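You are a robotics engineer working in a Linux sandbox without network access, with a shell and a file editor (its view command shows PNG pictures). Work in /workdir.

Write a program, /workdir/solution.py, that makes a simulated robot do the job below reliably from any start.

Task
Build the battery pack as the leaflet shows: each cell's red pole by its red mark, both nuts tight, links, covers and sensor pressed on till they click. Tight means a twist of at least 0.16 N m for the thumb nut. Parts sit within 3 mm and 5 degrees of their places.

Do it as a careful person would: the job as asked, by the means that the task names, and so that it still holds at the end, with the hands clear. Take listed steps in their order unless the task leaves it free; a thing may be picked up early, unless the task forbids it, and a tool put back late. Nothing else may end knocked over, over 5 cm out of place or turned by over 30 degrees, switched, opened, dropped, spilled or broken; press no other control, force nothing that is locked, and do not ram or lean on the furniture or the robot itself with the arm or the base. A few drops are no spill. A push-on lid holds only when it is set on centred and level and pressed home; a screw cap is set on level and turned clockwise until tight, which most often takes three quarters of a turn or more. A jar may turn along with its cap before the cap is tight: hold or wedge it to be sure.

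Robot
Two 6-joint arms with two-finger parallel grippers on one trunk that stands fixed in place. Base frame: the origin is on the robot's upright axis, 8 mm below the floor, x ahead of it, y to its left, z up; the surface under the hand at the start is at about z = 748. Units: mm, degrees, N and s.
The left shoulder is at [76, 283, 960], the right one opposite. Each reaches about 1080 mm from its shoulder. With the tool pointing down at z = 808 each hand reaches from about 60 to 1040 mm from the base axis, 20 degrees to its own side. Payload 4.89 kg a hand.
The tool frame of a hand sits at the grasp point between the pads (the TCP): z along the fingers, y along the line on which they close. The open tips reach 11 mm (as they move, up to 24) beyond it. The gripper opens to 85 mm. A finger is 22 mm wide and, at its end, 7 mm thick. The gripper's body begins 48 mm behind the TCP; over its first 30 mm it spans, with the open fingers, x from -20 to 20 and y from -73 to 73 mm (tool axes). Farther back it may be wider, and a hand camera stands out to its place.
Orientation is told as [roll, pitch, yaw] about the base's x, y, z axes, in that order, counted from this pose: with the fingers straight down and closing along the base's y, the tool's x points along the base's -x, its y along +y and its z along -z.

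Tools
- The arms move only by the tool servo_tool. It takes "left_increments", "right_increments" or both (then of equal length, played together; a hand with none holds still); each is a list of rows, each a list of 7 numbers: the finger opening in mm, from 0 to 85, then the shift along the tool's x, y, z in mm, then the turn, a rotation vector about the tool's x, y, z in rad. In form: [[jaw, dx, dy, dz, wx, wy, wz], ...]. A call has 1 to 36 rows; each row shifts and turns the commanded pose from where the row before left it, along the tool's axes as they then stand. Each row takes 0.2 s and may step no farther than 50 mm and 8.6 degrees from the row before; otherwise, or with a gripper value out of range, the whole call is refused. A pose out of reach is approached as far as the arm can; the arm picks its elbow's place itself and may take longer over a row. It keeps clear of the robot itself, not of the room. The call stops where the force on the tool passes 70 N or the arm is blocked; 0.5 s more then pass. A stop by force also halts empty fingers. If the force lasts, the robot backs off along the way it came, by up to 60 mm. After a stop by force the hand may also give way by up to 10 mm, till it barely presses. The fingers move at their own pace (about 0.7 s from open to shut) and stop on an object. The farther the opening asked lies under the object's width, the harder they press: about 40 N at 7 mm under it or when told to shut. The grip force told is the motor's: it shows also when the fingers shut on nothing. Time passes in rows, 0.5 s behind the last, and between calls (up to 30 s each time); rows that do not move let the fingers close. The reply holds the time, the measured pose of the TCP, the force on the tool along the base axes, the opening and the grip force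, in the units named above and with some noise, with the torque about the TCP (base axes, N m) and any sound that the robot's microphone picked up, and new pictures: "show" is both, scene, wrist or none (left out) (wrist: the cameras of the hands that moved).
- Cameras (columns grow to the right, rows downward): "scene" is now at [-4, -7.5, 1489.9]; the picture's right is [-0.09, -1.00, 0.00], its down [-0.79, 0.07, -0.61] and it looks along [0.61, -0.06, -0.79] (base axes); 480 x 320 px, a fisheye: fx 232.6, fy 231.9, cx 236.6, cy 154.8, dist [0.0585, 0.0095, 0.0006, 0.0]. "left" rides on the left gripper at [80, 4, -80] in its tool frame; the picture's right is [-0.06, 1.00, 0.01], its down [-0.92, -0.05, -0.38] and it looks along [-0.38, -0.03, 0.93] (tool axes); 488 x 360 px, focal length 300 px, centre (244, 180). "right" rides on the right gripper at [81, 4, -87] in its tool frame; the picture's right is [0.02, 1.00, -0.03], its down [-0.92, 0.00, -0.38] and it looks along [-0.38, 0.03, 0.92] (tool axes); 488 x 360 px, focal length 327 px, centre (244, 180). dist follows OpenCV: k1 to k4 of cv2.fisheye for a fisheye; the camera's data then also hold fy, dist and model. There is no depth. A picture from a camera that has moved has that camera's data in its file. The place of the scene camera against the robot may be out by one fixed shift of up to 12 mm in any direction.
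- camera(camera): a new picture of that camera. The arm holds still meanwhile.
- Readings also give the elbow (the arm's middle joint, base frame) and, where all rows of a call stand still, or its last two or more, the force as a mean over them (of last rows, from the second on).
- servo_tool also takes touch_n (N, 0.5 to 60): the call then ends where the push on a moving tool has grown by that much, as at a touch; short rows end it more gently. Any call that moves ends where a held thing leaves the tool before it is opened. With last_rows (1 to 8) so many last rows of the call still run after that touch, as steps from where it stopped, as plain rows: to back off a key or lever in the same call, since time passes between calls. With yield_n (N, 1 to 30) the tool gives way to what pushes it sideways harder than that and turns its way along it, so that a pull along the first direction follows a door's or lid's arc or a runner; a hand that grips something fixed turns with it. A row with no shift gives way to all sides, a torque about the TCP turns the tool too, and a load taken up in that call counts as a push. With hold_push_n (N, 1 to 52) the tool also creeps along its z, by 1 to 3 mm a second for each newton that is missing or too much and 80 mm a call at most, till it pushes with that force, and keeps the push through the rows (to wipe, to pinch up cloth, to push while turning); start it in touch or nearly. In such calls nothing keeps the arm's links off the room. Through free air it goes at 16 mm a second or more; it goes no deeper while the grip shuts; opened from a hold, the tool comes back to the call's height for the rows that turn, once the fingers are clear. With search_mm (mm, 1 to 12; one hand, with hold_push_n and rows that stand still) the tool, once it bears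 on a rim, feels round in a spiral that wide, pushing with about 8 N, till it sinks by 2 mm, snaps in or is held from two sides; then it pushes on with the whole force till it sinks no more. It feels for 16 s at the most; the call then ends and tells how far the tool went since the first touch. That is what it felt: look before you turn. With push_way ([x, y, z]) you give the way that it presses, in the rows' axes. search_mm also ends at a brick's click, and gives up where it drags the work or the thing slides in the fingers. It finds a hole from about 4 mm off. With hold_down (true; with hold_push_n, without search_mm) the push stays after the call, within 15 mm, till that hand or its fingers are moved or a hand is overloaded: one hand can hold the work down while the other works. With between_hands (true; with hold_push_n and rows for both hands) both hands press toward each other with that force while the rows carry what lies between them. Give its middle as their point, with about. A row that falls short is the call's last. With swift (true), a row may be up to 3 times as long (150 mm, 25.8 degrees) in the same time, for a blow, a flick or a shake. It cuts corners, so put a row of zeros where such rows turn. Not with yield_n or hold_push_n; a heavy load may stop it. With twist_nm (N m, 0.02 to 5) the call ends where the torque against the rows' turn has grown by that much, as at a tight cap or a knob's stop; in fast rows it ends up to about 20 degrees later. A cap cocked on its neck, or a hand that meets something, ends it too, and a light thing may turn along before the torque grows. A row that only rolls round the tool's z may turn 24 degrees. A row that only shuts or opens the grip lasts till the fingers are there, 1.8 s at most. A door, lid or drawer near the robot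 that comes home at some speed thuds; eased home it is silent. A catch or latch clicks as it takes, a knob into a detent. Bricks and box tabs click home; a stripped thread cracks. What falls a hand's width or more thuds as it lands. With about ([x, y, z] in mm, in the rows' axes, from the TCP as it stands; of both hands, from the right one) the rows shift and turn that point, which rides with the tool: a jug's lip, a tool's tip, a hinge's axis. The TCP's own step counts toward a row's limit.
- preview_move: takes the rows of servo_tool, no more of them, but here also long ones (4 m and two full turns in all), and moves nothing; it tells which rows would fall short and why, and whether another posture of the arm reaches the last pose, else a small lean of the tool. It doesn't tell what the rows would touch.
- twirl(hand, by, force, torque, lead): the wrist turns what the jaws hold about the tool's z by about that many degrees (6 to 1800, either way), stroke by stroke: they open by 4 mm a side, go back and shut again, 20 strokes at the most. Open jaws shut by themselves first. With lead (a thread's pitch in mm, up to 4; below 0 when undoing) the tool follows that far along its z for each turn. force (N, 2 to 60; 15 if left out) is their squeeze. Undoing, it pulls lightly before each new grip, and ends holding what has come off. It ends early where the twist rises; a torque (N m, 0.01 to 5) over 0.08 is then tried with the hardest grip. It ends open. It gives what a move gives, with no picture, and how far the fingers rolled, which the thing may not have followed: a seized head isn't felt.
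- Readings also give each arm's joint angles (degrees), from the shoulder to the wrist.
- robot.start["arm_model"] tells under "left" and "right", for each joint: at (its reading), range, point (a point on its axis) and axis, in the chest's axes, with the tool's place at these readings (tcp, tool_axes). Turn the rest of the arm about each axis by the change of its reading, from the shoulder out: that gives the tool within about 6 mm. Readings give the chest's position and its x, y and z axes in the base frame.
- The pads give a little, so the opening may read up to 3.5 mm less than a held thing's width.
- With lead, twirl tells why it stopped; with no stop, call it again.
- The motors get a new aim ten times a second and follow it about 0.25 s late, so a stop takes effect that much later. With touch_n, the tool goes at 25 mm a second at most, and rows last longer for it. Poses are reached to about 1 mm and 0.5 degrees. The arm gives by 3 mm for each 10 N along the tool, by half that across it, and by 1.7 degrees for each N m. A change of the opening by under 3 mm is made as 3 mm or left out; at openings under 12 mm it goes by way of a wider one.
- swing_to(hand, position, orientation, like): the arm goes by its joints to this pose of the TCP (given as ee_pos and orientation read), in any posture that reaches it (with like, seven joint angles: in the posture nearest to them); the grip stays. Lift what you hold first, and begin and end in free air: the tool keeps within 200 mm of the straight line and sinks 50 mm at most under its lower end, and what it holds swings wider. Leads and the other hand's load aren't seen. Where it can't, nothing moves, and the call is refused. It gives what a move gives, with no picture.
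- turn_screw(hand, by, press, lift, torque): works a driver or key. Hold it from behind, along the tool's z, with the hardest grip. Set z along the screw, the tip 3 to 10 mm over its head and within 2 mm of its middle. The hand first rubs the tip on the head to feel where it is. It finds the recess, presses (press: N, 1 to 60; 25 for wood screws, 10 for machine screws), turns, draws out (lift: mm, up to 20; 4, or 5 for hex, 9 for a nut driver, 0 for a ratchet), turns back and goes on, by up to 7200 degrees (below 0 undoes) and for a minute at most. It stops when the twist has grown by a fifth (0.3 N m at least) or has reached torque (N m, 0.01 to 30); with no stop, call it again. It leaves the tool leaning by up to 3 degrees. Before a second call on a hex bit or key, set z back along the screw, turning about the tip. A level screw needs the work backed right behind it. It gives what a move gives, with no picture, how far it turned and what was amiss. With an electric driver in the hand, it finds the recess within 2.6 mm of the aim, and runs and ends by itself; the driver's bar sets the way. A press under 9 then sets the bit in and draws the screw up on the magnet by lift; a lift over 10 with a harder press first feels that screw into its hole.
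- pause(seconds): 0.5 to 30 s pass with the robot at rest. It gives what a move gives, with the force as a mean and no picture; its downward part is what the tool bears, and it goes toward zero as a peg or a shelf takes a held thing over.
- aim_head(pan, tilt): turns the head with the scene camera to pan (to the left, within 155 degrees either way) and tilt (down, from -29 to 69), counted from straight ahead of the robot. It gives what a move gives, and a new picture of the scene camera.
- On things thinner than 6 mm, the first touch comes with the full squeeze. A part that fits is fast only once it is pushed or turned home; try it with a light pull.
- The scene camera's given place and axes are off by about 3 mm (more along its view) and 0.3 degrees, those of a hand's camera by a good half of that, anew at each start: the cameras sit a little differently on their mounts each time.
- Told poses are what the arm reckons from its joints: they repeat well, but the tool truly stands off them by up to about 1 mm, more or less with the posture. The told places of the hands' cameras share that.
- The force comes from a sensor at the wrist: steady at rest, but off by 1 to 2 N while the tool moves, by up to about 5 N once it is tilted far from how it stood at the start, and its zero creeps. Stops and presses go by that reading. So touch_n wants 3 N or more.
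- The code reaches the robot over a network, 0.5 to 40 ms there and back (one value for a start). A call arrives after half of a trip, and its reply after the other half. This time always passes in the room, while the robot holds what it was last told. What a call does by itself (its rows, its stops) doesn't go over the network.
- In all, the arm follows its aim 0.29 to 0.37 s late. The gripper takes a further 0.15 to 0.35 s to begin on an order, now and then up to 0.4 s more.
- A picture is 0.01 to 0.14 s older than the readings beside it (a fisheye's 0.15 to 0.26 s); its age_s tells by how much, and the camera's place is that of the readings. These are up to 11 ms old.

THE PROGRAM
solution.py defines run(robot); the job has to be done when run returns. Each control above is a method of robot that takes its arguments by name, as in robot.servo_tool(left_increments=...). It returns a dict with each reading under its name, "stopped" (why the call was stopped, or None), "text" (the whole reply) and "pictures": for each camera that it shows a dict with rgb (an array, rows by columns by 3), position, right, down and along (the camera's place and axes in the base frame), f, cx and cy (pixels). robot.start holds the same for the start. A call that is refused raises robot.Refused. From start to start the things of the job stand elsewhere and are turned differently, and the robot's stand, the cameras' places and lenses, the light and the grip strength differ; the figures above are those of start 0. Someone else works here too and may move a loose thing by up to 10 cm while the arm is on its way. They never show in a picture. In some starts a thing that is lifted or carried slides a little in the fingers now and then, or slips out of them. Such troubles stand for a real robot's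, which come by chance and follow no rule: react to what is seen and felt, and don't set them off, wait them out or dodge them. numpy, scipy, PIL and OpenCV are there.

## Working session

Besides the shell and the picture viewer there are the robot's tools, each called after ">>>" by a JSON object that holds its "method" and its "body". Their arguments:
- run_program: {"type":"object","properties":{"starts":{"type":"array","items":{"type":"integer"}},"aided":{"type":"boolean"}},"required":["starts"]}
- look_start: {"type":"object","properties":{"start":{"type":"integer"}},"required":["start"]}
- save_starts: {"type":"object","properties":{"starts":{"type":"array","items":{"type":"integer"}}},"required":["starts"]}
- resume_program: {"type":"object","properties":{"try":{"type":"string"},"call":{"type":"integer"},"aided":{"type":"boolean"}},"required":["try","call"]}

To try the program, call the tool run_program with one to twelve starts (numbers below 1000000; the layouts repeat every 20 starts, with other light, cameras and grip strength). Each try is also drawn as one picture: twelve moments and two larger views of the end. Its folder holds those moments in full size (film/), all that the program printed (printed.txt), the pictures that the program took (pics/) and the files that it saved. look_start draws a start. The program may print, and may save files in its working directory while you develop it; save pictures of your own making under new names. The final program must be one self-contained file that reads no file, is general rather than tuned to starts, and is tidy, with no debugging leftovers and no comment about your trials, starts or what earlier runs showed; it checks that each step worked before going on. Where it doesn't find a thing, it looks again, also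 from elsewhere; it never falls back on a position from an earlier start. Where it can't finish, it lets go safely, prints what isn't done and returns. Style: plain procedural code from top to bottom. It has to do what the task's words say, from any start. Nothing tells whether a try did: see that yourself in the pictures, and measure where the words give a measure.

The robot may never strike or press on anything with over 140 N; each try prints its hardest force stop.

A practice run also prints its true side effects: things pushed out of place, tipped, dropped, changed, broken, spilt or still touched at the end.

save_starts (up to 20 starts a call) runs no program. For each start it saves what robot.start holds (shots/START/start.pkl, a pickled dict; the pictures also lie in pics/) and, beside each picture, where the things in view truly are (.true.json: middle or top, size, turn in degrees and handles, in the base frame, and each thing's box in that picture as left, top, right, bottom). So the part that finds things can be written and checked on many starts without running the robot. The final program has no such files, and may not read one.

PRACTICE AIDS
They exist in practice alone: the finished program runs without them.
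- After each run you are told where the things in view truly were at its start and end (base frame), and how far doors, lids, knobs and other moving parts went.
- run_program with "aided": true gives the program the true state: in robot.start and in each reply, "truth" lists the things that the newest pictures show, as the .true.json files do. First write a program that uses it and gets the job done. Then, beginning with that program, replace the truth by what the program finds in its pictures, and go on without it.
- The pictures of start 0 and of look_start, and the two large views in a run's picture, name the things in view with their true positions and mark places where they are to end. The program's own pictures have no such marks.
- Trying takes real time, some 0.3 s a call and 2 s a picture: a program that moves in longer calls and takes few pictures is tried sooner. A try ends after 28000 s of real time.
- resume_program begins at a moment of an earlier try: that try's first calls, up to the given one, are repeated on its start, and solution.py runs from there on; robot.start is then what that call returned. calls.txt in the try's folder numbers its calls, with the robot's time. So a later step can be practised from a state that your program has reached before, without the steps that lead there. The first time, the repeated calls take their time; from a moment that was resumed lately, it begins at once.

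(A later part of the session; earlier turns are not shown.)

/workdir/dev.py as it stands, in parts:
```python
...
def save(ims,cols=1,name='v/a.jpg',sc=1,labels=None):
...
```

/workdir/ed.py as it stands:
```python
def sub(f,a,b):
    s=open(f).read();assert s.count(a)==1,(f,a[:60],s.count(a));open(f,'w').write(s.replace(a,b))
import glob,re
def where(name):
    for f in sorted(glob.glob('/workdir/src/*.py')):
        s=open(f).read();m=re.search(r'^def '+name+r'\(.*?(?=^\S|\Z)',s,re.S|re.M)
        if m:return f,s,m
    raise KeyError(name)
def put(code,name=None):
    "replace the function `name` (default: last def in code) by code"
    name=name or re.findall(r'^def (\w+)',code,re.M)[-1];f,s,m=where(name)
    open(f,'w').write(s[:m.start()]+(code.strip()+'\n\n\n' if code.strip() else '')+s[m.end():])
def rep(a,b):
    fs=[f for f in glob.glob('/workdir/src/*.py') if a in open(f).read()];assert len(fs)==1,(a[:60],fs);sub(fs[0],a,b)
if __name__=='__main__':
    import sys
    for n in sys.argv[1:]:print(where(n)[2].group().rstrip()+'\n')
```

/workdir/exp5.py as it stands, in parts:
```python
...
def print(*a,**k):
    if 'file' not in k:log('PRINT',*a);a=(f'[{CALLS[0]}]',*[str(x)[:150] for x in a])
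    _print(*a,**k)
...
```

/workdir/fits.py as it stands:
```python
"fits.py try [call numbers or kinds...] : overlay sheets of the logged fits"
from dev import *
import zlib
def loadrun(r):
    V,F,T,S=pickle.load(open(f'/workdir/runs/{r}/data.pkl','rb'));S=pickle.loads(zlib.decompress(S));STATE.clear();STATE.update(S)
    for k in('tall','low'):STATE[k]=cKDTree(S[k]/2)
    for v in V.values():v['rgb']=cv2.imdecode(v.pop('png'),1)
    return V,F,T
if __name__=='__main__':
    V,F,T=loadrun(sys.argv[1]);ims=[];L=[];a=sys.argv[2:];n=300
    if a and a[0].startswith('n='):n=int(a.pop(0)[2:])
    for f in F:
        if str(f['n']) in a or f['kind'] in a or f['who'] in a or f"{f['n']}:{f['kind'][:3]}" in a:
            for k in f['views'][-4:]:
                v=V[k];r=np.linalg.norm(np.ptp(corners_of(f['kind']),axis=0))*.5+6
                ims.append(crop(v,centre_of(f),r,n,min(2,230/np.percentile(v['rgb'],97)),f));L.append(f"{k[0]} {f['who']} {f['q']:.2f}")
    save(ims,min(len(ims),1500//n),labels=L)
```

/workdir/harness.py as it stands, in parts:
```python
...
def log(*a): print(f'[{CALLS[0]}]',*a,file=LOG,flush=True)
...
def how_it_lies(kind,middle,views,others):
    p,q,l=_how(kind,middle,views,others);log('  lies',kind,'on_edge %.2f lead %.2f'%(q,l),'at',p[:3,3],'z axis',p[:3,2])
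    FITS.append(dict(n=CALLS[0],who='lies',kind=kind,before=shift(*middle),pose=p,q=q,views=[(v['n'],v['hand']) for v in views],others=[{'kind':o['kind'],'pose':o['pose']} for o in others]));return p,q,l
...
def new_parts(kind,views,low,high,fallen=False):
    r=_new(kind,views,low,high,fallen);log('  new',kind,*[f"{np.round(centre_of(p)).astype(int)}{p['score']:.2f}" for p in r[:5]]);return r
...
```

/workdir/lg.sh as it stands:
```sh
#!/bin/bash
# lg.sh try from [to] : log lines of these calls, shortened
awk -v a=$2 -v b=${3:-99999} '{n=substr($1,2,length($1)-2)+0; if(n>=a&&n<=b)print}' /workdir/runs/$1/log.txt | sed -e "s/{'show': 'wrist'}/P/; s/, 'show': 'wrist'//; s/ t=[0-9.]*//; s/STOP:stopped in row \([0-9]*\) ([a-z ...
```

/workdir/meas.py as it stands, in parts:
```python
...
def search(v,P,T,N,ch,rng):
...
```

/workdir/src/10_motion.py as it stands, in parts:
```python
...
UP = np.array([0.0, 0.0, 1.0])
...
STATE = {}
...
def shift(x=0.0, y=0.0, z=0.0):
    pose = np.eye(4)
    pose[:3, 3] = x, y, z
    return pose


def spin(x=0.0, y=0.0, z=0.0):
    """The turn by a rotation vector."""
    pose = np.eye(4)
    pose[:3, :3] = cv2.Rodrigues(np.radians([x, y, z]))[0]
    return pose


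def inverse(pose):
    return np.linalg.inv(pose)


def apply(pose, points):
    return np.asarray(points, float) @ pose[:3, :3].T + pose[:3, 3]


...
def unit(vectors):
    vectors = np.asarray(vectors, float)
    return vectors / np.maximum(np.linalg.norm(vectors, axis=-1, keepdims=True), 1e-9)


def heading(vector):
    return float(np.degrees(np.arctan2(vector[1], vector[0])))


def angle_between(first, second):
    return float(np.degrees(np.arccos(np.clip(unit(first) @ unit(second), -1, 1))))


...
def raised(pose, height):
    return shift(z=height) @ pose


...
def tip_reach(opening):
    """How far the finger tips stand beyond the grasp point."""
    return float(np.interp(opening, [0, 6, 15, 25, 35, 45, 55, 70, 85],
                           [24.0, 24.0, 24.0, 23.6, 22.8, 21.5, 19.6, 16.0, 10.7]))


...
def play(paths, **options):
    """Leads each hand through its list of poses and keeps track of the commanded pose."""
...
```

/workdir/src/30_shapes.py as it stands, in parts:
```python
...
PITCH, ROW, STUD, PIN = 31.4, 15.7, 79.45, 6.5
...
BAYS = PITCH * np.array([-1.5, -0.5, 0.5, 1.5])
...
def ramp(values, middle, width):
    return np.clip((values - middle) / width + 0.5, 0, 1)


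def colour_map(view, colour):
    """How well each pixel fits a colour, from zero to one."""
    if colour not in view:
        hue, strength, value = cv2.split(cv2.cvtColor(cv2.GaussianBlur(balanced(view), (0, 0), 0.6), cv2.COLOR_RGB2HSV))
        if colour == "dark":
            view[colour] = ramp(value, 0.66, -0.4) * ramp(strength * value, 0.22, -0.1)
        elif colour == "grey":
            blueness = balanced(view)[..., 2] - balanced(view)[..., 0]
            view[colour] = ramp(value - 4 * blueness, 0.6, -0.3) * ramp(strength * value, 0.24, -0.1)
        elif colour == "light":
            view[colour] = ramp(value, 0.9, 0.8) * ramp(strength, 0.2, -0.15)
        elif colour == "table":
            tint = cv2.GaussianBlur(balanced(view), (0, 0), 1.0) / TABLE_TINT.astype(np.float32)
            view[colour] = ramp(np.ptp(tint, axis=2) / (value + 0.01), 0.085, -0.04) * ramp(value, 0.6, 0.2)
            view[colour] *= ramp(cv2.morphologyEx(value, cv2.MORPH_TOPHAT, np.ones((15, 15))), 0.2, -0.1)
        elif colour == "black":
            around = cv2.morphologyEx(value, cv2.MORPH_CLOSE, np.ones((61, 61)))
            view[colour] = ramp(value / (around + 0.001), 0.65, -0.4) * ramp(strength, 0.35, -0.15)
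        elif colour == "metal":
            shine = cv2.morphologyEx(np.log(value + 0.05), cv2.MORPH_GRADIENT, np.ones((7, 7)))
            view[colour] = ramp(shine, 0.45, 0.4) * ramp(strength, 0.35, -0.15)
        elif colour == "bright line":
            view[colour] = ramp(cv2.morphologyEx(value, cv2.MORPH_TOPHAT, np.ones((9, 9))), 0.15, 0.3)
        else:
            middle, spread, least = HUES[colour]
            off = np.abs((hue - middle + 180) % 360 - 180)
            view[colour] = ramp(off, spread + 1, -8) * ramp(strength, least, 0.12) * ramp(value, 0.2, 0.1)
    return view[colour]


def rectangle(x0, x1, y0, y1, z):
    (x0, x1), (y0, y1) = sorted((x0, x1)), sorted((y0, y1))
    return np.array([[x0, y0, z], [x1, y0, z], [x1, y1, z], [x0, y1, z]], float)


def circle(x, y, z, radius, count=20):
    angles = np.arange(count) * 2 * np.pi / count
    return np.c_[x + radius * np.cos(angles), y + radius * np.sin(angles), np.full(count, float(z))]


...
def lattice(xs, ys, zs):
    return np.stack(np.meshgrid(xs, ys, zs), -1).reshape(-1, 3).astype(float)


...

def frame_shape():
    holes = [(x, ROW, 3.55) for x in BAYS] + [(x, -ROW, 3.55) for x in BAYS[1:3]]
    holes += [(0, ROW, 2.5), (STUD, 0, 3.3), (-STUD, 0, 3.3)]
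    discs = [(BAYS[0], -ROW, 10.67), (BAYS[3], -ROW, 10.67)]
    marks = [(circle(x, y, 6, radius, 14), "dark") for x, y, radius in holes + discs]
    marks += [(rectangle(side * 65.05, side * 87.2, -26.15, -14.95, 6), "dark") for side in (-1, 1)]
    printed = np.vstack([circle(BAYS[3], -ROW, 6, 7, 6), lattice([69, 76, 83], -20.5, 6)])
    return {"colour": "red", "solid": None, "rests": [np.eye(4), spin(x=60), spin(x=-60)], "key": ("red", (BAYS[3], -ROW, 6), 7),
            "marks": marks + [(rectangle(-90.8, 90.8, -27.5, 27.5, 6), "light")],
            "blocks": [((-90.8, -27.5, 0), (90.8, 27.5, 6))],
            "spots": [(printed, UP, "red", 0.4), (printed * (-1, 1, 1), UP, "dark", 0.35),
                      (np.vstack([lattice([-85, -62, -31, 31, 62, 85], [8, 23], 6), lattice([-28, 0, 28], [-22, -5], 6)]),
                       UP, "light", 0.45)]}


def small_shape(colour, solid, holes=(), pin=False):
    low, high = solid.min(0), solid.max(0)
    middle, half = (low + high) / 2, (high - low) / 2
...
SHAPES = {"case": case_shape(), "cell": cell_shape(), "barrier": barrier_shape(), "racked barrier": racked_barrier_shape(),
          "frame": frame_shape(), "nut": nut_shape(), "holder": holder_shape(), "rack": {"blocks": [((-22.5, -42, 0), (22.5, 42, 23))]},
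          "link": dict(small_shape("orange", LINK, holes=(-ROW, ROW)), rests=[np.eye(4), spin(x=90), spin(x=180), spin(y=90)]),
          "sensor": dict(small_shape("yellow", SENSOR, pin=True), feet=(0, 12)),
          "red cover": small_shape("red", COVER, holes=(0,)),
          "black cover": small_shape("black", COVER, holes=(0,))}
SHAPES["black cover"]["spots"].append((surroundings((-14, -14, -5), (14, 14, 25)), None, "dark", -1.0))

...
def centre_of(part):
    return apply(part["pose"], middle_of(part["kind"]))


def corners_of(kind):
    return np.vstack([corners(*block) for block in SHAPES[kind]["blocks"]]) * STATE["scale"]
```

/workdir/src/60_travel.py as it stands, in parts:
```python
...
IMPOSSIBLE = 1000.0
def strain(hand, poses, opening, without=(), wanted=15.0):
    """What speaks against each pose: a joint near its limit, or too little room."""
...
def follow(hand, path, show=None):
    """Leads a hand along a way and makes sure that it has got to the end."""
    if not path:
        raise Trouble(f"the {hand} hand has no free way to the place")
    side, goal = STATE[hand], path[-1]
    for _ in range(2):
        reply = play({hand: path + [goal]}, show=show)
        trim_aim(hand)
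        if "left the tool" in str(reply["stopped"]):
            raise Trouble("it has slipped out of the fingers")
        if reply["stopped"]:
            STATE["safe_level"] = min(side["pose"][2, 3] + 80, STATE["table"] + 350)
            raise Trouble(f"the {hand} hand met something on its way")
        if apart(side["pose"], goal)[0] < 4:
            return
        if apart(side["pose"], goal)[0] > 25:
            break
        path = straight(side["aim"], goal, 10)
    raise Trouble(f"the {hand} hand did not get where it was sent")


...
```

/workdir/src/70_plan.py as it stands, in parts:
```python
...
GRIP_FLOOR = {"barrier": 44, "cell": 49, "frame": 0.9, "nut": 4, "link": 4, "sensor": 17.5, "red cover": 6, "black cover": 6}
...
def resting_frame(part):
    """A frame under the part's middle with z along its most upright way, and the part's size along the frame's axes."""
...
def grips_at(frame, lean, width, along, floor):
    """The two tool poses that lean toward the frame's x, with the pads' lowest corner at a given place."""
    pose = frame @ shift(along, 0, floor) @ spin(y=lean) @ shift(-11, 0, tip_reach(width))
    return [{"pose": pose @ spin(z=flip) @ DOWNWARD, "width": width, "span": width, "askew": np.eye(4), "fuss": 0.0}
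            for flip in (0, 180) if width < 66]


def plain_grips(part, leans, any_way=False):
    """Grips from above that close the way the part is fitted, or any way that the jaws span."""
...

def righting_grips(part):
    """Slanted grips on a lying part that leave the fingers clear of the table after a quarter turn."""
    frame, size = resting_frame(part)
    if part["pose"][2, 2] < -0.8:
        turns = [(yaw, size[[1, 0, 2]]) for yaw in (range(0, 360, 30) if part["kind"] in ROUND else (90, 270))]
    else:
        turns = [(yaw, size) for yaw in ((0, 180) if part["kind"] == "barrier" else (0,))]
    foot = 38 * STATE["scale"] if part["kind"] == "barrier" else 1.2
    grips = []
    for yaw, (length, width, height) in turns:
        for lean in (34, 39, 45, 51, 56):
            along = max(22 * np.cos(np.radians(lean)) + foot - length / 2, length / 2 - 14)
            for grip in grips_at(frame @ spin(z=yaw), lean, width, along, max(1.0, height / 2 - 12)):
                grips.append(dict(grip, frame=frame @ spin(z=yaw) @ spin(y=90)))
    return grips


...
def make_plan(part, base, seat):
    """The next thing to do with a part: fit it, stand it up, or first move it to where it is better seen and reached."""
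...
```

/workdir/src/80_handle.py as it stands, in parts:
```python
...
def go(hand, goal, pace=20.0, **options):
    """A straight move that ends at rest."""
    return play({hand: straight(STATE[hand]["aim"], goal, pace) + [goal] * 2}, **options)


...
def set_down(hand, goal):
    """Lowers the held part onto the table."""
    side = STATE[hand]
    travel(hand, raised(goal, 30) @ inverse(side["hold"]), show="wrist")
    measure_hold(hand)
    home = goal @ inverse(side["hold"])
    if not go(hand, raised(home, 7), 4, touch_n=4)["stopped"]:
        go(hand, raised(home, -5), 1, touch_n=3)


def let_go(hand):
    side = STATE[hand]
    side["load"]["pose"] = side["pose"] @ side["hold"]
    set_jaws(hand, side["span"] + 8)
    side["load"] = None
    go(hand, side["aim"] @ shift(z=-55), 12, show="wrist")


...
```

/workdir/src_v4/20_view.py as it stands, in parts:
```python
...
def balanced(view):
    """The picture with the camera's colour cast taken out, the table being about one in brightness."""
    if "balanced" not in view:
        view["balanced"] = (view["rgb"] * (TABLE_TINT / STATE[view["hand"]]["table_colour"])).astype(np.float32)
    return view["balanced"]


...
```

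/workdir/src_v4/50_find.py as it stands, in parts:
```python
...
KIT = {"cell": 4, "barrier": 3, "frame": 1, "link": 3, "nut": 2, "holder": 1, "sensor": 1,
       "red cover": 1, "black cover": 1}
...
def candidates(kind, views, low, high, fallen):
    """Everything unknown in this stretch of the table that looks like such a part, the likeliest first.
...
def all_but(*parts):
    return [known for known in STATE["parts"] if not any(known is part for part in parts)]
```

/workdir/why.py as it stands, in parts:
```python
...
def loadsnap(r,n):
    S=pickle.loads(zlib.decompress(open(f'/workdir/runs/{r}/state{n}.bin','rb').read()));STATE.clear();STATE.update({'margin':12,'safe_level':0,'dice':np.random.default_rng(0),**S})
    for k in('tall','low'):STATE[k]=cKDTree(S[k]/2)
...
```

View /workdir/v/a.jpg

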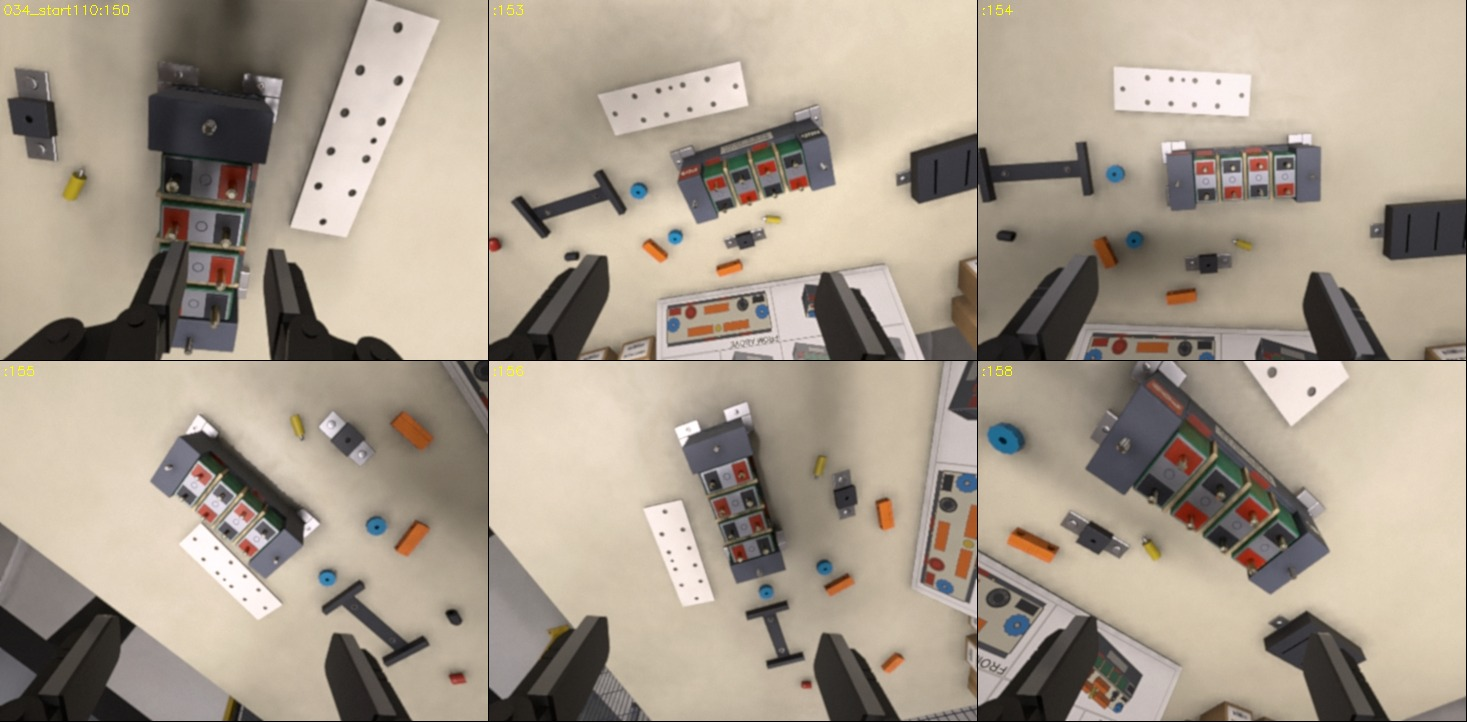

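```bash
cd /workdir && cat src/50_find.py; W=170 ./lg.sh 034_start105 150 154
```

```text
# ---------------------------------------------------------------- finding the parts

WORK_AREA = (250, -850), (1200, 850)
KIT = {"cell": 4, "barrier": 3, "frame": 1, "link": 3, "nut": 2, "holder": 1, "sensor": 1,
       "red cover": 1, "black cover": 1}


def on_table(kind, turn):
    """The pose of a part that rests on the table, turned this way."""
    return shift(z=STATE["table"] - apply(turn, corners_of(kind))[:, 2].min()) @ turn


def turned_copies(poses, key, point, step):
    """The poses turned about the upright in steps, with a point of the part over a point of the table."""
    turned = [spin(z=yaw) @ pose for pose in poses for yaw in range(0, 360, step)]
    return np.array([shift(*(point - apply(pose, key))[:2]) @ pose for pose in turned])


def find_case(views):
    """Finds the case, and by it the height of the table and the size of the parts."""
    grid = level_grid(*WORK_AREA, 5, STATE["table"] + 30)
    found = []
    for point in colour_peaks("grey", views, [grid], 25, 0.15, 8):
        poses = turned_copies([shift(z=STATE["table"])], np.zeros(3), point, 10)
        poses = np.concatenate([poses @ shift(x=offset) for offset in range(-70, 71, 10)])
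        found.append(best_pose("case", poses, views, (9, 9, 10, 0, 0, 5), 10))
    if not found:
        return None, 0.0
    pose = max(found, key=lambda item: item[1])[0]
    both = np.array([pose @ shift(x=bays * PITCH) @ spin(z=yaw) for bays in (-2, 0, 2) for yaw in (0, 180)])
    pose = both[np.argmax(likeness("case", both, views))]
    pose, on_edge = fit_edges("case", pose, views, (5, 5, 8, 0, 0, 3), reaches=(4, 3, 2), scale_doubt=0.03)
    return pose, on_edge


def candidates(kind, views, low, high, fallen):
    """Everything unknown in this stretch of the table that looks like such a part, the likeliest first.

    A fallen part is also looked for on its other sides, leaning, and on top of other things.
    """
    model = "racked barrier" if kind == "barrier" and not fallen else kind
    shape, size = SHAPES[model], np.median(np.ptp(corners_of(kind), axis=0))
    poses = [on_table(kind, rest) for rest in shape["rests"]]
    colour, key, blur = shape["colour"], middle_of(kind), min(size / 3, 12)
    if "key" in shape and (kind == "frame" or not fallen):
        colour, key, blur = shape["key"]
        key, poses = np.multiply(key, STATE["scale"]), poses if fallen else poses[:1]
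    level = np.mean([apply(pose, key)[2] for pose in poses[:3]])
    grids = [level_grid(low, high, 2, level + height) for height in (range(0, 100, 12) if fallen else shape.get("feet", [0]))]
    searches = [(poses, (5, 5, 1 + 4 * fallen, 0, 0, 10), 8, 0)]
    if fallen or kind == "frame":
        leaning = [raised(poses[0], 10) @ spin(x=lean) for lean in (-20, 0, 20) if kind == "frame"]
        searches.append((poses + leaning, (7, 7, 7, 8, 8, 8), 14, 0.06))
    found = []
    for point in colour_peaks(colour, views, grids, blur, 0.04, 16 if model == kind else 40):
        for starts, play_room, rounds, oddness in searches:
            tried = raised(turned_copies(starts, key, point, 6 if kind == "frame" else 10), point[2] - level)
            if likeness(model, tried, views).max() > 0.25:
                pose, score = best_pose(model, tried, views, play_room, rounds)
                found.append({"kind": kind, "pose": pose, "score": score - oddness, "sure": kind in LAID_IN and not fallen})
    distinct = []
    for part in sorted(found, key=lambda part: -part["score"]):
        if not mere_print(part, STATE["parts"]) and not in_mid_air(part, STATE["parts"]) and all(
                np.linalg.norm(centre_of(part) - centre_of(other)) > 0.55 * size for other in distinct):
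            distinct.append(part)
    return distinct


def mere_print(part, others):
    """Whether what looks like a part lies within one of the others or in a tall thing."""
    kind, middle = part["kind"], centre_of(part)
    for other in others:
        least = 8 if other["kind"] == "frame" and not other.get("fitted") else 0.5 if kind == "barrier" != other["kind"] else 3.5
        if distance_to_blocks(other, middle) < least:
            return True
    in_case = kind not in LAID_IN and distance_to(STATE["case"], middle + 12 * UP) < 3
    return in_case or STATE["tall"].query_ball_point(middle, 30, return_length=True) > 8


def in_mid_air(part, others):
    """Whether nothing is there that could bear the part."""
    balls = part_balls(part["kind"])
    points = apply(part["pose"], balls[:, :3])
    gaps = [points[:, 2].min() - STATE["table"] - 20] + [distance_to_blocks(other, points).min() for other in others]
    return min(gaps) - balls[0, 3] > 8 or points[:, 2].min() - balls[0, 3] < STATE["table"] - 8


def new_parts(kind, views, low, high, fallen=False):
    """The best candidates, ranked by colours and edges together."""
    found = candidates(kind, views, low, high, fallen)[:KIT[kind] + 3]
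    for part in found:
        lean = 3 if kind == "frame" or fallen else 0
        part["pose"], on_edge = fit_edges(kind, part["pose"], views, (2, 2, 2, lean, lean, 5), STATE["parts"], reaches=(3, 2))
        part["score"] += on_edge
    return sorted(found, key=lambda part: -part["score"])


def turned_over(kind, pose):
    """The poses in which a part fills about the same space another way round."""
    turns = [spin(x=180), spin(y=180), spin(z=180)][:3 if kind in LAID_IN else 1]
    turns = {"barrier": [spin(x=90)], "link": [spin(x=90), spin(x=180), spin(x=270)]}.get(kind, turns)
    return [pose @ shift(*middle_of(kind)) @ turn @ shift(*-middle_of(kind)) for turn in turns]


def weighed(kind, pose, views, others, lean, reaches):
    """A pose fitted to the edges, with the share of the outline on them and a score for how likely it is."""
    pose, on_edge = fit_edges(kind, pose, views, (3, 3, 3, lean, lean, 20), others, reaches=reaches)
    part = {"kind": kind, "pose": pose}
    odd = 0.12 * (resting_frame(part)[0][2, 2] < 0.995) + (mere_print(part, others) or in_mid_air(part, others))
    upright = 0.1 * pose[2, 2] - 0.05 * pose[2, 2] ** 2
    return on_edge + close_likeness(kind, pose, views) + upright - odd, on_edge, pose


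def how_it_lies(kind, middle, views, others):
    """Tries a part on each of its sides and each way round near a place, level at first and then leaning.

    Gives the best pose, the share of its outline that lies on edges, and its lead over the best other way up.
    """
    found, slack = [], 8 if kind in LAID_IN else 4
    places = middle + 3.5 * slack * lattice(range(-2, 3), range(-2, 3), 0)
    places = [place for place in places if all(distance_to_blocks(other, place) > 6 for other in others if other["kind"] == kind)]
    for lean in (0, 15):
        for rest in SHAPES[kind]["rests"]:
            poses = np.concatenate([turned_copies([on_table(kind, rest)], middle_of(kind), place, 15) for place in [middle, *places]])
            poses = np.concatenate([poses, raised(poses, max(0, middle[2] - apply(poses[0], middle_of(kind))[2]))])
            pose = best_pose(kind, poses, views, (slack, slack, slack if lean else 1, lean, lean, 10), 14 if lean else 7)[0]
            axes = moved_to(resting_frame({"kind": kind, "pose": pose})[0], apply(pose, middle_of(kind)))
            for yaw in range(0, 180, 90 if kind not in ROUND else 180 if abs(rest[2, 2]) > 0.5 else 45):
                turned = axes @ spin(z=yaw) @ inverse(axes) @ pose
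                if kind in ROUND or np.ptp(likeness(kind, np.array([pose, turned]), views)) < 0.2:
                    found.append(weighed(kind, turned, views, others, lean, (6 + slack / 2, 5, 3, 2)))
        for _, _, pose in sorted(found, key=lambda item: -item[0])[:3]:
            found += [weighed(kind, other, views, others, lean, (4, 2)) for other in turned_over(kind, pose)]
        score, on_edge, pose = max(found, key=lambda item: item[0])
        if on_edge > 0.7:
            break
    agreements = np.array([item[2][:3, 2] @ pose[:3, 2] for item in found])
    rivals = (np.abs(agreements) if kind == "barrier" else agreements) < 0.7
    return pose, on_edge * (score > on_edge), score - np.max([item[0] for item in found], where=rivals, initial=0)


def where_expected(part, views):
    """Fits a part near its known pose, a small correction being likelier than a large one."""
    kind, axes = part["kind"], moved_to(resting_frame(part)[0], centre_of(part))
    sway = (3, 3) if axes[2, 2] < 0.99 or kind == "frame" and not part.get("fitted") else (0, 3 * (kind == "barrier"))
    starts = [(0, (3, 2)), (0, (9, 5, 3, 2))] + [(aside, (4, 3, 2)) for aside in (-6, -3, 3, 6) if kind == "barrier"]
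    fits = [fit_edges(kind, part["pose"] @ shift(x=aside), views, (2, 2, 2, *sway, 3), all_but(part), axes, reaches=reaches)
            for aside, reaches in starts]
    return max(fits, key=lambda fit: fit[1] + 0.02 * (fit is fits[0]))


def all_but(*parts):
    return [known for known in STATE["parts"] if not any(known is part for part in parts)]


[150] look_round>look_from>follow r 11 P [629.6,46.7,905.6] F [0.7,0.9,0.8] T [-0.12,0.03,0.05] w 85.2 0.0 
[150] where case on_edge 0.87 moved [-0.33 0.35 0.11] at [612.93 44.53 730.67] yaw -86.5 tilt 0.0
[151] take>travel>follow r 27 P [501.0,-126.4,777.8] F [-0.3,0.7,0.3] T [-0.09,-0.03,0.01] w 69.2 0.0 
[151] fit take frame on_edge 0.82 moved [ 0.17 -0.27 -0.15] [-0. 0. -0.05] at [ 500.95 -126.8 731.27] yaw -65.6 tilt 0.2
[152] carry>take r 9 {'touch_n': 4} [501.0,-126.6,752.4] F [-0.3,0.9,0.8] T [-0.12,-0.02,0.0] w 69.2 0.0 
[153] take>set_jaws r 2 [500.3,-126.8,754.6] F [-3.2,-0.5,7.9] T [-0.13,0.04,0.01] w 0.0 41.5 
[153] PRINT frame: the fingers stand 0.0 mm apart,which does not fit the part
[154] build>free_hands r 4 [500.4,-126.8,754.6] F [-3.1,-0.6,7.8] T [-0.11,0.06,0.01] w 0.0 41.2 
```

```bash
cd /workdir && python - <<'E'
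import re,glob,numpy as np
from why import *
for f in sorted(glob.glob('runs/03*/log.txt')):
    L=open(f).read().split('\n');r=f.split('/')[1]
    fs=sorted(glob.glob(f'runs/{r}/state*.bin'))
    if not fs:continue
    loadsnap(r,fs[0].split('state')[-1][:-4])
    for i,l in enumerate(L):
        if 'fit take frame' in l:
            z=float(re.search(r'at \[(.*?)\]',l)[1].split()[2]);out=[];w=55*STATE['scale']
            for m in L[i+1:i+7]:
                g=re.search(r't=[\d.]+ \[(.*?)\] F \[(.*?)\].* w ([\d.]+) ([\d.]+)',m)
                if g:out.append((float(g[1].split(',')[2]),float(g[2].split(',')[2]),float(g[3]),float(g[4]),'left the' in m))
            print(r[1:].replace('_start','/').ljust(7),'tip %.1f'%(out[0][0]-tip_reach(w)-z),'rise %.1f Fz %.0f'%(out[1][0]-out[0][0],out[1][1]),' '.join('%.1f/%.0f%s'%(o[2]-w,o[3],'!'*o[4]) for o in out[1:4]))
E
```

```text
30/12   tip 0.7 rise 0.9 Fz 6 -0.1/67 -0.1/67 -0.1/67
30/13   tip 1.0 rise 0.0 Fz -0 0.3/73 0.3/73 0.3/72
30/15   tip 1.1 rise 0.0 Fz 0 0.3/88 0.3/87 0.3/88
30/2    tip 0.4 rise 0.6 Fz 0 0.3/60 0.3/59 0.3/59
30/8    tip 6.2 rise 21.6 Fz -0 16.1/0 30.1/0 30.1/0
30/8    tip 6.7 rise 21.5 Fz 0 16.1/0 30.1/0 30.1/0
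30/8    tip 5.3 rise 23.0 Fz -0 16.1/0 30.1/0 30.1/0
30/8    tip 5.7 rise 23.1 Fz 0 16.1/0 30.1/0 30.1/0
30/8    tip 7.0 rise 21.1 Fz -0 16.1/0 30.1/0 30.1/0
30/8    tip 7.1 rise 21.6 Fz 0 16.1/0 30.1/0 30.1/0
30/8    tip 6.2 rise 20.8 Fz -0 16.1/0 30.1/0 30.1/0
30/8    tip 5.1 rise 23.2 Fz -0 16.1/0 30.1/0 30.1/0
30/8    tip 7.0 rise 21.3 Fz 0 16.1/0 30.1/0 30.1/0
30/8    tip 6.1 rise 22.4 Fz -0 16.1/0 30.1/0 30.1/0
30/8    tip 7.3 rise 21.2 Fz -0 16.1/0 30.1/0 30.1/0
30/8    tip 6.9 rise 22.3 Fz -1 16.1/0 30.1/0
30/9    tip 0.4 rise 0.0 Fz 0 0.2/67 0.2/68 0.2/67
31/1    tip 1.0 rise 0.1 Fz 1 0.1/72 0.1/72 0.1/71
31/13   tip 1.0 rise 0.1 Fz 0 0.5/72 0.5/72 0.5/73
31/3    tip 1.1 rise 0.2 Fz 1 0.5/64 0.5/63 0.5/63
31/5    tip 1.2 rise 0.1 Fz 0 -0.3/56 -0.3/56 -0.3/56
31/6    tip 5.0 rise 29.7 Fz -0 16.3/0 33.2/0 33.2/0
31/6    tip 1.2 rise 0.2 Fz -0 -0.1/70 -0.1/70 -0.1/70
31/8    tip 0.7 rise 3.4 Fz 0 -55.2/30! -55.2/29 -55.2/30
31/8    tip 2.1 rise 0.8 Fz 4 6.0/38 5.6/36 -42.4/2!
31/8    tip 0.9 rise 0.1 Fz 1 0.0/39 0.0/40 0.0/40
32/20   tip 1.0 rise 0.1 Fz 1 0.2/52 0.2/52 0.2/52
32/29   tip 1.0 rise 0.1 Fz 2 -0.0/54 -0.0/55 -0.0/54
32/31   tip 0.9 rise 0.2 Fz 0 0.1/88 0.1/88 -40.4/2!
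32/31   tip 0.2 rise 0.2 Fz 0 0.1/89 0.1/88 0.1/89
32/34   tip 0.8 rise 0.1 Fz -0 -0.1/81 -0.1/82 -0.1/82
32/36   tip 4.4 rise 30.3 Fz -1 15.8/0 29.9/0 29.9/0
32/36   tip 1.4 rise 0.2 Fz 3 -0.1/55 -0.1/55 -0.1/56
32/37   tip 1.0 rise 0.0 Fz 1 0.1/36 0.1/35 0.1/36
32/38   tip 0.8 rise 0.4 Fz 1 -0.5/79 -0.5/80 -0.5/80
32/39   tip 1.0 rise 0.3 Fz -0 -0.5/66 -0.5/65 -0.5/65
33/22   tip 0.7 rise 0.5 Fz 0 0.3/62 -34.7/2! -55.8/47
33/22   tip 1.5 rise 0.1 Fz 1 0.3/63 0.3/63 0.3/63
33/23   tip 1.3 rise 0.1 Fz 1 -0.1/32 -0.1/31 -0.1/32
33/24   tip 0.8 rise 0.1 Fz 1 0.3/58 0.3/58 0.3/58
33/27   tip 0.6 rise 0.4 Fz 1 -0.1/80 -0.1/80 -0.1/79
33/28   tip 1.9 rise 12.0 Fz 20 -32.9/91 -32.9/90 -37.4/47
33/28   tip 6.9 rise 30.2 Fz -0 8.1/0 29.8/0 29.8/0
33/28   tip 2.1 rise 0.7 Fz 3 -0.3/92 -0.3/93 -0.3/94
33/30   tip 0.9 rise 0.3 Fz 1 0.4/80 0.4/80 0.4/80
33/32   tip 1.1 rise 0.1 Fz 0 0.2/79 0.2/79 0.2/79
33/35   tip 0.9 rise 0.6 Fz 3 -0.1/91 -0.1/91 -0.1/91
34/101  tip 1.4 rise 0.2 Fz -0 0.4/84 0.4/84 0.4/85
34/103  tip 0.9 rise 0.1 Fz 1 -0.2/62 -0.2/62 -0.2/62
34/105  tip 1.2 rise 2.2 Fz 8 -53.2/42 -53.2/41 -53.2/41
34/105  tip 0.5 rise 0.2 Fz -0 -0.0/51 -0.0/51 -0.0/52
34/106  tip 4.7 rise 29.8 Fz 0 16.4/0 33.4/0 33.4/0
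34/106  tip 1.1 rise 0.4 Fz 2 0.5/71 0.5/71 0.5/71
34/108  tip 1.1 rise 11.7 Fz 19 -26.7/38 -26.7/39 -31.1/20
34/108  tip 11.8 rise 29.8 Fz 0 16.2/0 30.3/0 30.3/0
34/108  tip 2.4 rise 0.2 Fz 1 0.1/40 0.1/40 0.1/41
34/109  tip 0.5 rise 0.1 Fz 2 -0.0/83 -0.0/83 -0.0/83
34/110  tip 1.0 rise 0.4 Fz 0 0.4/58 0.4/58 -22.4/2!
34/113  tip 0.7 rise 0.1 Fz -0 0.3/65 0.3/64 0.3/64
```

```bash
cd /workdir && export OMP_NUM_THREADS=1 OPENBLAS_NUM_THREADS=1 && sed -n 1,82p src/20_view.py | grep -n "def balanced" -A14; python - <<'E'
from fits import *
ims=[];L=[]
for r in ['034_start110','033_start28','032_start36','034_start101','034_start103','034_start105','034_start106','034_start109','034_start113','033_start22','033_start23','033_start24']:
    V,F,T=loadrun(r);f=[f for f in F if f['kind']=='frame' and f['who'] in('where','lies')][0];v=V[f['views'][0]]
    if r=='034_start110':v=V[(154,'right')]
    b=cv2.GaussianBlur(balanced(v),(0,0),1.0);blue=(b[...,2]-b[...,1])/(b.max(2)+.01)
    m=colour_map(v,'light')*(1-colour_map(v,'table'))
    g=lambda x:cv2.resize(np.repeat((np.clip(x,0,1)*255).astype(np.uint8)[...,None],3,2),(244,180))
    ims+=[cv2.resize(v['rgb'],(244,180)),g(m),g(ramp(blue,-.05,.15))];L+=[r,'','']
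save(ims,6,labels=L)
E
```

```text
56:def balanced(view):
57-    """The picture with the camera's colour cast taken out, the table being about one in brightness."""
58-    if "balanced" not in view:
59-        view["balanced"] = (view["rgb"] * (TABLE_TINT / STATE[view["hand"]]["table_colour"])).astype(np.float32)
60-    return view["balanced"]
61-
62-
63-def level_grid(low, high, step, level):
64-    xs, ys = np.arange(low[0], high[0], step), np.arange(low[1], high[1], step)
65-    return np.stack(np.broadcast_arrays(xs[:, None], ys[None, :], level), -1).astype(float)
66-
67-
68-def level_homography(view, grid):
69-    """Takes a level grid's column and row to the view's pixel."""
70-    local = apply(inverse(camera_pose(view)), [grid[0, 1], grid[1, 0], grid[0, 0]])
```

View /workdir/v/a.jpg

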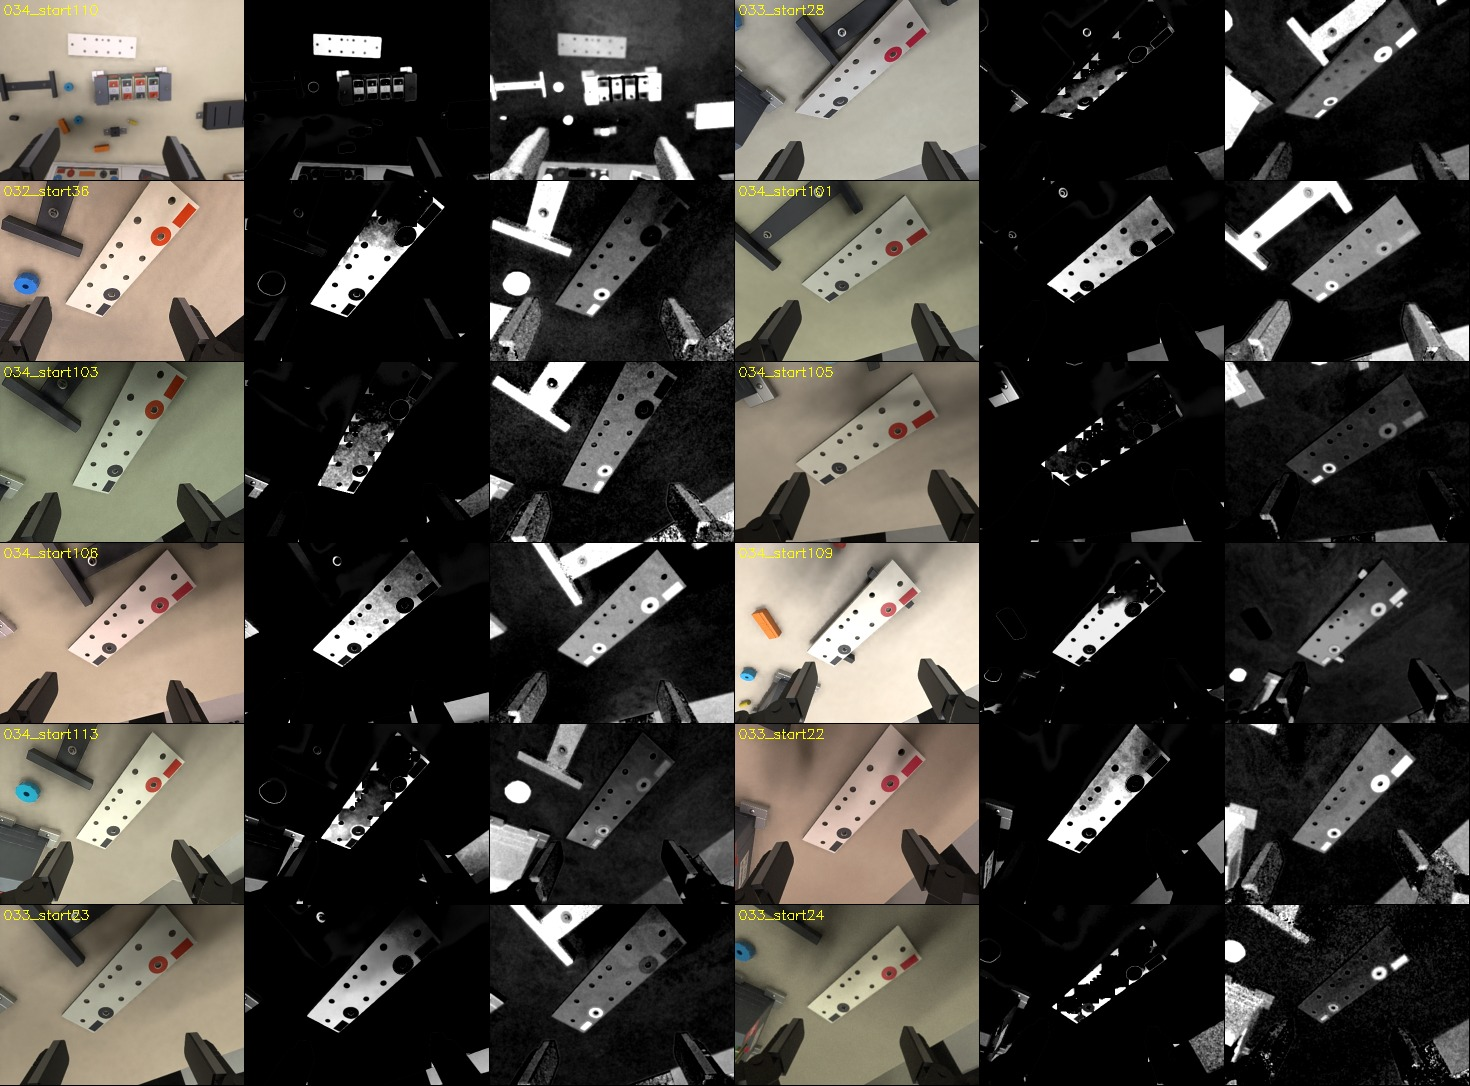

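```bash
cd /workdir && export OMP_NUM_THREADS=1 OPENBLAS_NUM_THREADS=1 && python ed.py surroundings && python - <<'E'
from ed import *
rep('''        elif colour == "table":
''','''        elif colour == "pale":
            blueness = cv2.GaussianBlur(balanced(view)[..., 2] - balanced(view)[..., 1], (0, 0), 1.0) / (value + 0.01)
            view[colour] = ramp(blueness + 0.08 * value, 0, 0.07) * ramp(value, 0.75, 0.3) * ramp(strength, 0.25, -0.1)
        elif colour == "table":
''')
put('''def frame_shape():
    holes = [(x, ROW, 3.55) for x in BAYS] + [(x, -ROW, 3.55) for x in BAYS[1:3]]
    holes += [(0, ROW, 2.5), (STUD, 0, 3.3), (-STUD, 0, 3.3)]
    discs = [(BAYS[0], -ROW, 10.67), (BAYS[3], -ROW, 10.67)]
    marks = [(circle(x, y, 6, radius, 14), "dark") for x, y, radius in holes + discs]
    marks += [(circle(x, y, 0, radius, 14)[::-1], "dark") for x, y, radius in holes]
    marks += [(rectangle(side * 65.05, side * 87.2, -26.15, -14.95, 6), "dark") for side in (-1, 1)]
    marks += [(rectangle(-90.8, 90.8, -27.5, 27.5, z)[::way], "light") for z, way in ((6, 1), (0, -1))]
    printed = np.vstack([circle(BAYS[3], -ROW, 6, 7, 6), lattice([69, 76, 83], -20.5, 6)])
    plain = np.vstack([lattice([-85, -62, -31, 31, 62, 85], [8, 23], 6), lattice([-28, 0, 28], [-22, -5], 6)])
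    rim = np.vstack([lattice([-75, -31, 31, 75], [-23, 23], 0), lattice([-86, 86], [-20, -9, 9, 20], 0)])
    beyond = np.vstack([lattice([-75, -31, 31, 75], [-34, 34], 0), lattice([-97, 97], [-20, -9, 9, 20], 0)])
    return {"colour": "red", "solid": None, "rests": [spin(x=turn) for turn in (0, 60, -60, 180, 120, -120)],
            "key": ("red", (BAYS[3], -ROW, 6), 7), "marks": marks, "blocks": [((-90.8, -27.5, 0), (90.8, 27.5, 6))],
            "spots": [(printed, UP, "red", 0.4), (printed * (-1, 1, 1), UP, "dark", 0.35), (plain, UP, "light", 0.45),
                      (rim, -UP, "pale", 1.1), (beyond, -UP, "pale", -0.9), (lattice([-76, 76], [-20, 20], 0), -UP, "red", -1.5)]}
''')
rep('''SHAPES["black cover"]["spots"].append(''','''SHAPES["overturned frame"] = dict(SHAPES["frame"], rests=SHAPES["frame"]["rests"][3:], key=("pale", (55, 0, 0), 14))
SHAPES["black cover"]["spots"].append(''')
rep('def candidates(kind, views, low, high, fallen):','def candidates(kind, model, views, low, high, fallen):')
rep('''    model = "racked barrier" if kind == "barrier" and not fallen else kind
''','')
rep('''poses if fallen else poses[:1]''','''poses[:3 if fallen else 1]''')
rep('''16 if model == kind else 40''','''40 if model == "racked barrier" else 16''')
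rep('''    found = candidates(kind, views, low, high, fallen)[:KIT[kind] + 3]
''','''    models = {("barrier", False): ["racked barrier"], ("frame", True): ["frame", "overturned frame"]}.get((kind, fallen), [kind])
    found = [part for model in models for part in candidates(kind, model, views, low, high, fallen)[:KIT[kind] + 3]]
''')
rep('''def righting_grips(part):
    """Slanted grips on a lying part that leave the fingers clear of the table after a quarter turn."""
    frame, size = resting_frame(part)
''','''def tipping_grips(part):
    """Grips on a frame that lies face down or on its edge, to tip it so far that it can only come down face up."""
    frame, (length, width, height) = resting_frame(part)
    if height > length:
        return [dict(grip, frame=frame @ spin(y=40)) for grip in plain_grips(part, (0, 15, 30), any_way=True)]
    return [dict(grip, frame=frame @ spin(z=yaw) @ spin(y=120), fuss=lean / 2)
            for yaw in (0, 180) for lean in range(10, 51, 10) if part["pose"][2, 2] < 0
            for grip in grips_at(frame @ spin(z=yaw), lean, width, length / 2 - 8, GRIP_FLOOR["frame"])]


def righting_grips(part):
    """Slanted grips on a lying part that leave the fingers clear of the table after a quarter turn."""
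    frame, size = resting_frame(part)
    if part["kind"] == "frame":
        return tipping_grips(part)
''')
rep('''def let_go(hand):''','''def lay_flat(hand):
    """Lowers the held end of a part that stands aslant on its other end, so that it pivots between the fingers."""
    side, part = STATE[hand], STATE[hand]["load"]
    pose, pads = side["pose"] @ side["hold"], apply(side["aim"], (0, 0, 16))
    foot = np.mean(sorted(apply(pose, corners_of(part["kind"])), key=lambda corner: corner[2])[:2], 0)
    fall = unit(np.cross(UP, pads - foot)) * (87 - angle_between(UP, pads - foot))
    rise = unit(np.cross(UP, side["aim"][:3, 2])) * angle_between(-UP, side["aim"][:3, 2])
    path = np.array([shift(*foot + apply(spin(*fall * share), pads - foot)) @ spin(*rise * share) @ shift(*-pads) @ side["aim"]
                     for share in np.linspace(0, 1, 72)])
    blocked = strain(hand, path, side["width"], [part], 5) >= IMPOSSIBLE
    play({hand: [side["aim"], *path[np.cumsum(blocked) == 0]]}, touch_n=20)
    side["hold"], part["sure"] = inverse(side["pose"]) @ shift(*foot) @ spin(*fall) @ shift(*-foot) @ pose, False


def let_go(hand):''')
rep('''        go(hand, raised(home, -5), 1, touch_n=3)

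''','''        go(hand, raised(home, -5), 1, touch_n=3)
    if side["load"]["kind"] == "frame" and abs(goal[2, 0]) > 0.5:
        lay_flat(hand)

''')
E
cat > t22.py <<'E'
from fits import *
from why import *
import time
V,F,T=loadrun('034_start110');loadsnap('034_start110',152)
p=[q for q in STATE['parts'] if q['kind']=='frame'][0];STATE['parts']=all_but(p)
t=time.time();R=new_parts('frame',[V[(n,'right')] for n in(153,154,155,156)],(540,-210),(885,135),True);print(time.time()-t)
for q in R:print(centre_of(q),q['pose'][:3,2],heading(q['pose'][:,0]),q['score'])
p['pose']=R[0]['pose'];STATE['parts'].append(p)
t=time.time();print(how_it_lies('frame',centre_of(p),[V[(n,'right')] for n in(150,153)],all_but(p)),time.time()-t)
st=next(s for s in STATE['steps'] if not s['done'])
for _ in range(2):
    t=time.time();g=make_plan(p,STATE['case'],st['seat']);print(g['cost'],g['hand'],'base' in g,g['pose'][:3,2],g['goal'],(g['goal']@inverse(g['hold']))[:3,2],time.time()-t)
    if abs(g['goal'][2,0])>.5:break
    p['pose']=g['goal']
E
ls runs/034_start110/*.bin | tail -20 | tr '\n' ' ' | sed 's/runs.034_start110.//g'; python t22.py
```

```text
def surroundings(low, high):
    """Points 5 mm outside a box."""
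    return np.delete(lattice(*np.linspace(np.subtract(low, 5), np.add(high, 5), 3).T), 13, 0)

state110.bin state124.bin state140.bin state152.bin state203.bin state255.bin state39.bin state52.bin state65.bin state79.bin state93.bin 3.141087770462036
[626.54 -85.73 747.18] [-0.01 -0.   -1.  ] 87.41293413840705 1.8903637009868677
[743.06  20.95 827.8 ] [-0.99  0.03  0.13] -89.12388719324882 1.1946533353733702
[693.93 -30.4  848.98] [-0.99  0.12 -0.03] -96.69497102903355 1.1239163874356064
[ 708.06 -141.65  771.18] [-1.   -0.04  0.07] 92.65403709854672 0.9725276281510813
[749.53 -10.07 838.81] [ 0.97  0.23 -0.04] 103.4660563365614 0.8431995932616672
(array([[ -0.04,  -1.  ,  -0.  , 626.56],
       [ -1.  ,   0.04,   0.  , -85.64],
       [  0.  ,   0.  ,  -1.  , 750.32],
       [  0.  ,   0.  ,   0.  ,   1.  ]]), np.float64(0.9185846117606665), np.float64(0.7727961541396146)) 0.9054789543151855
157.70993369679027 right False [ 0.01  0.5  -0.87] [[  -0.      1.     -0.    580.  ]
 [  -0.5    -0.     -0.87 -172.89]
 [  -0.87   -0.      0.5   818.73]
 [   0.      0.      0.      1.  ]] [-0. -1. -0.] 0.6184899806976318
```

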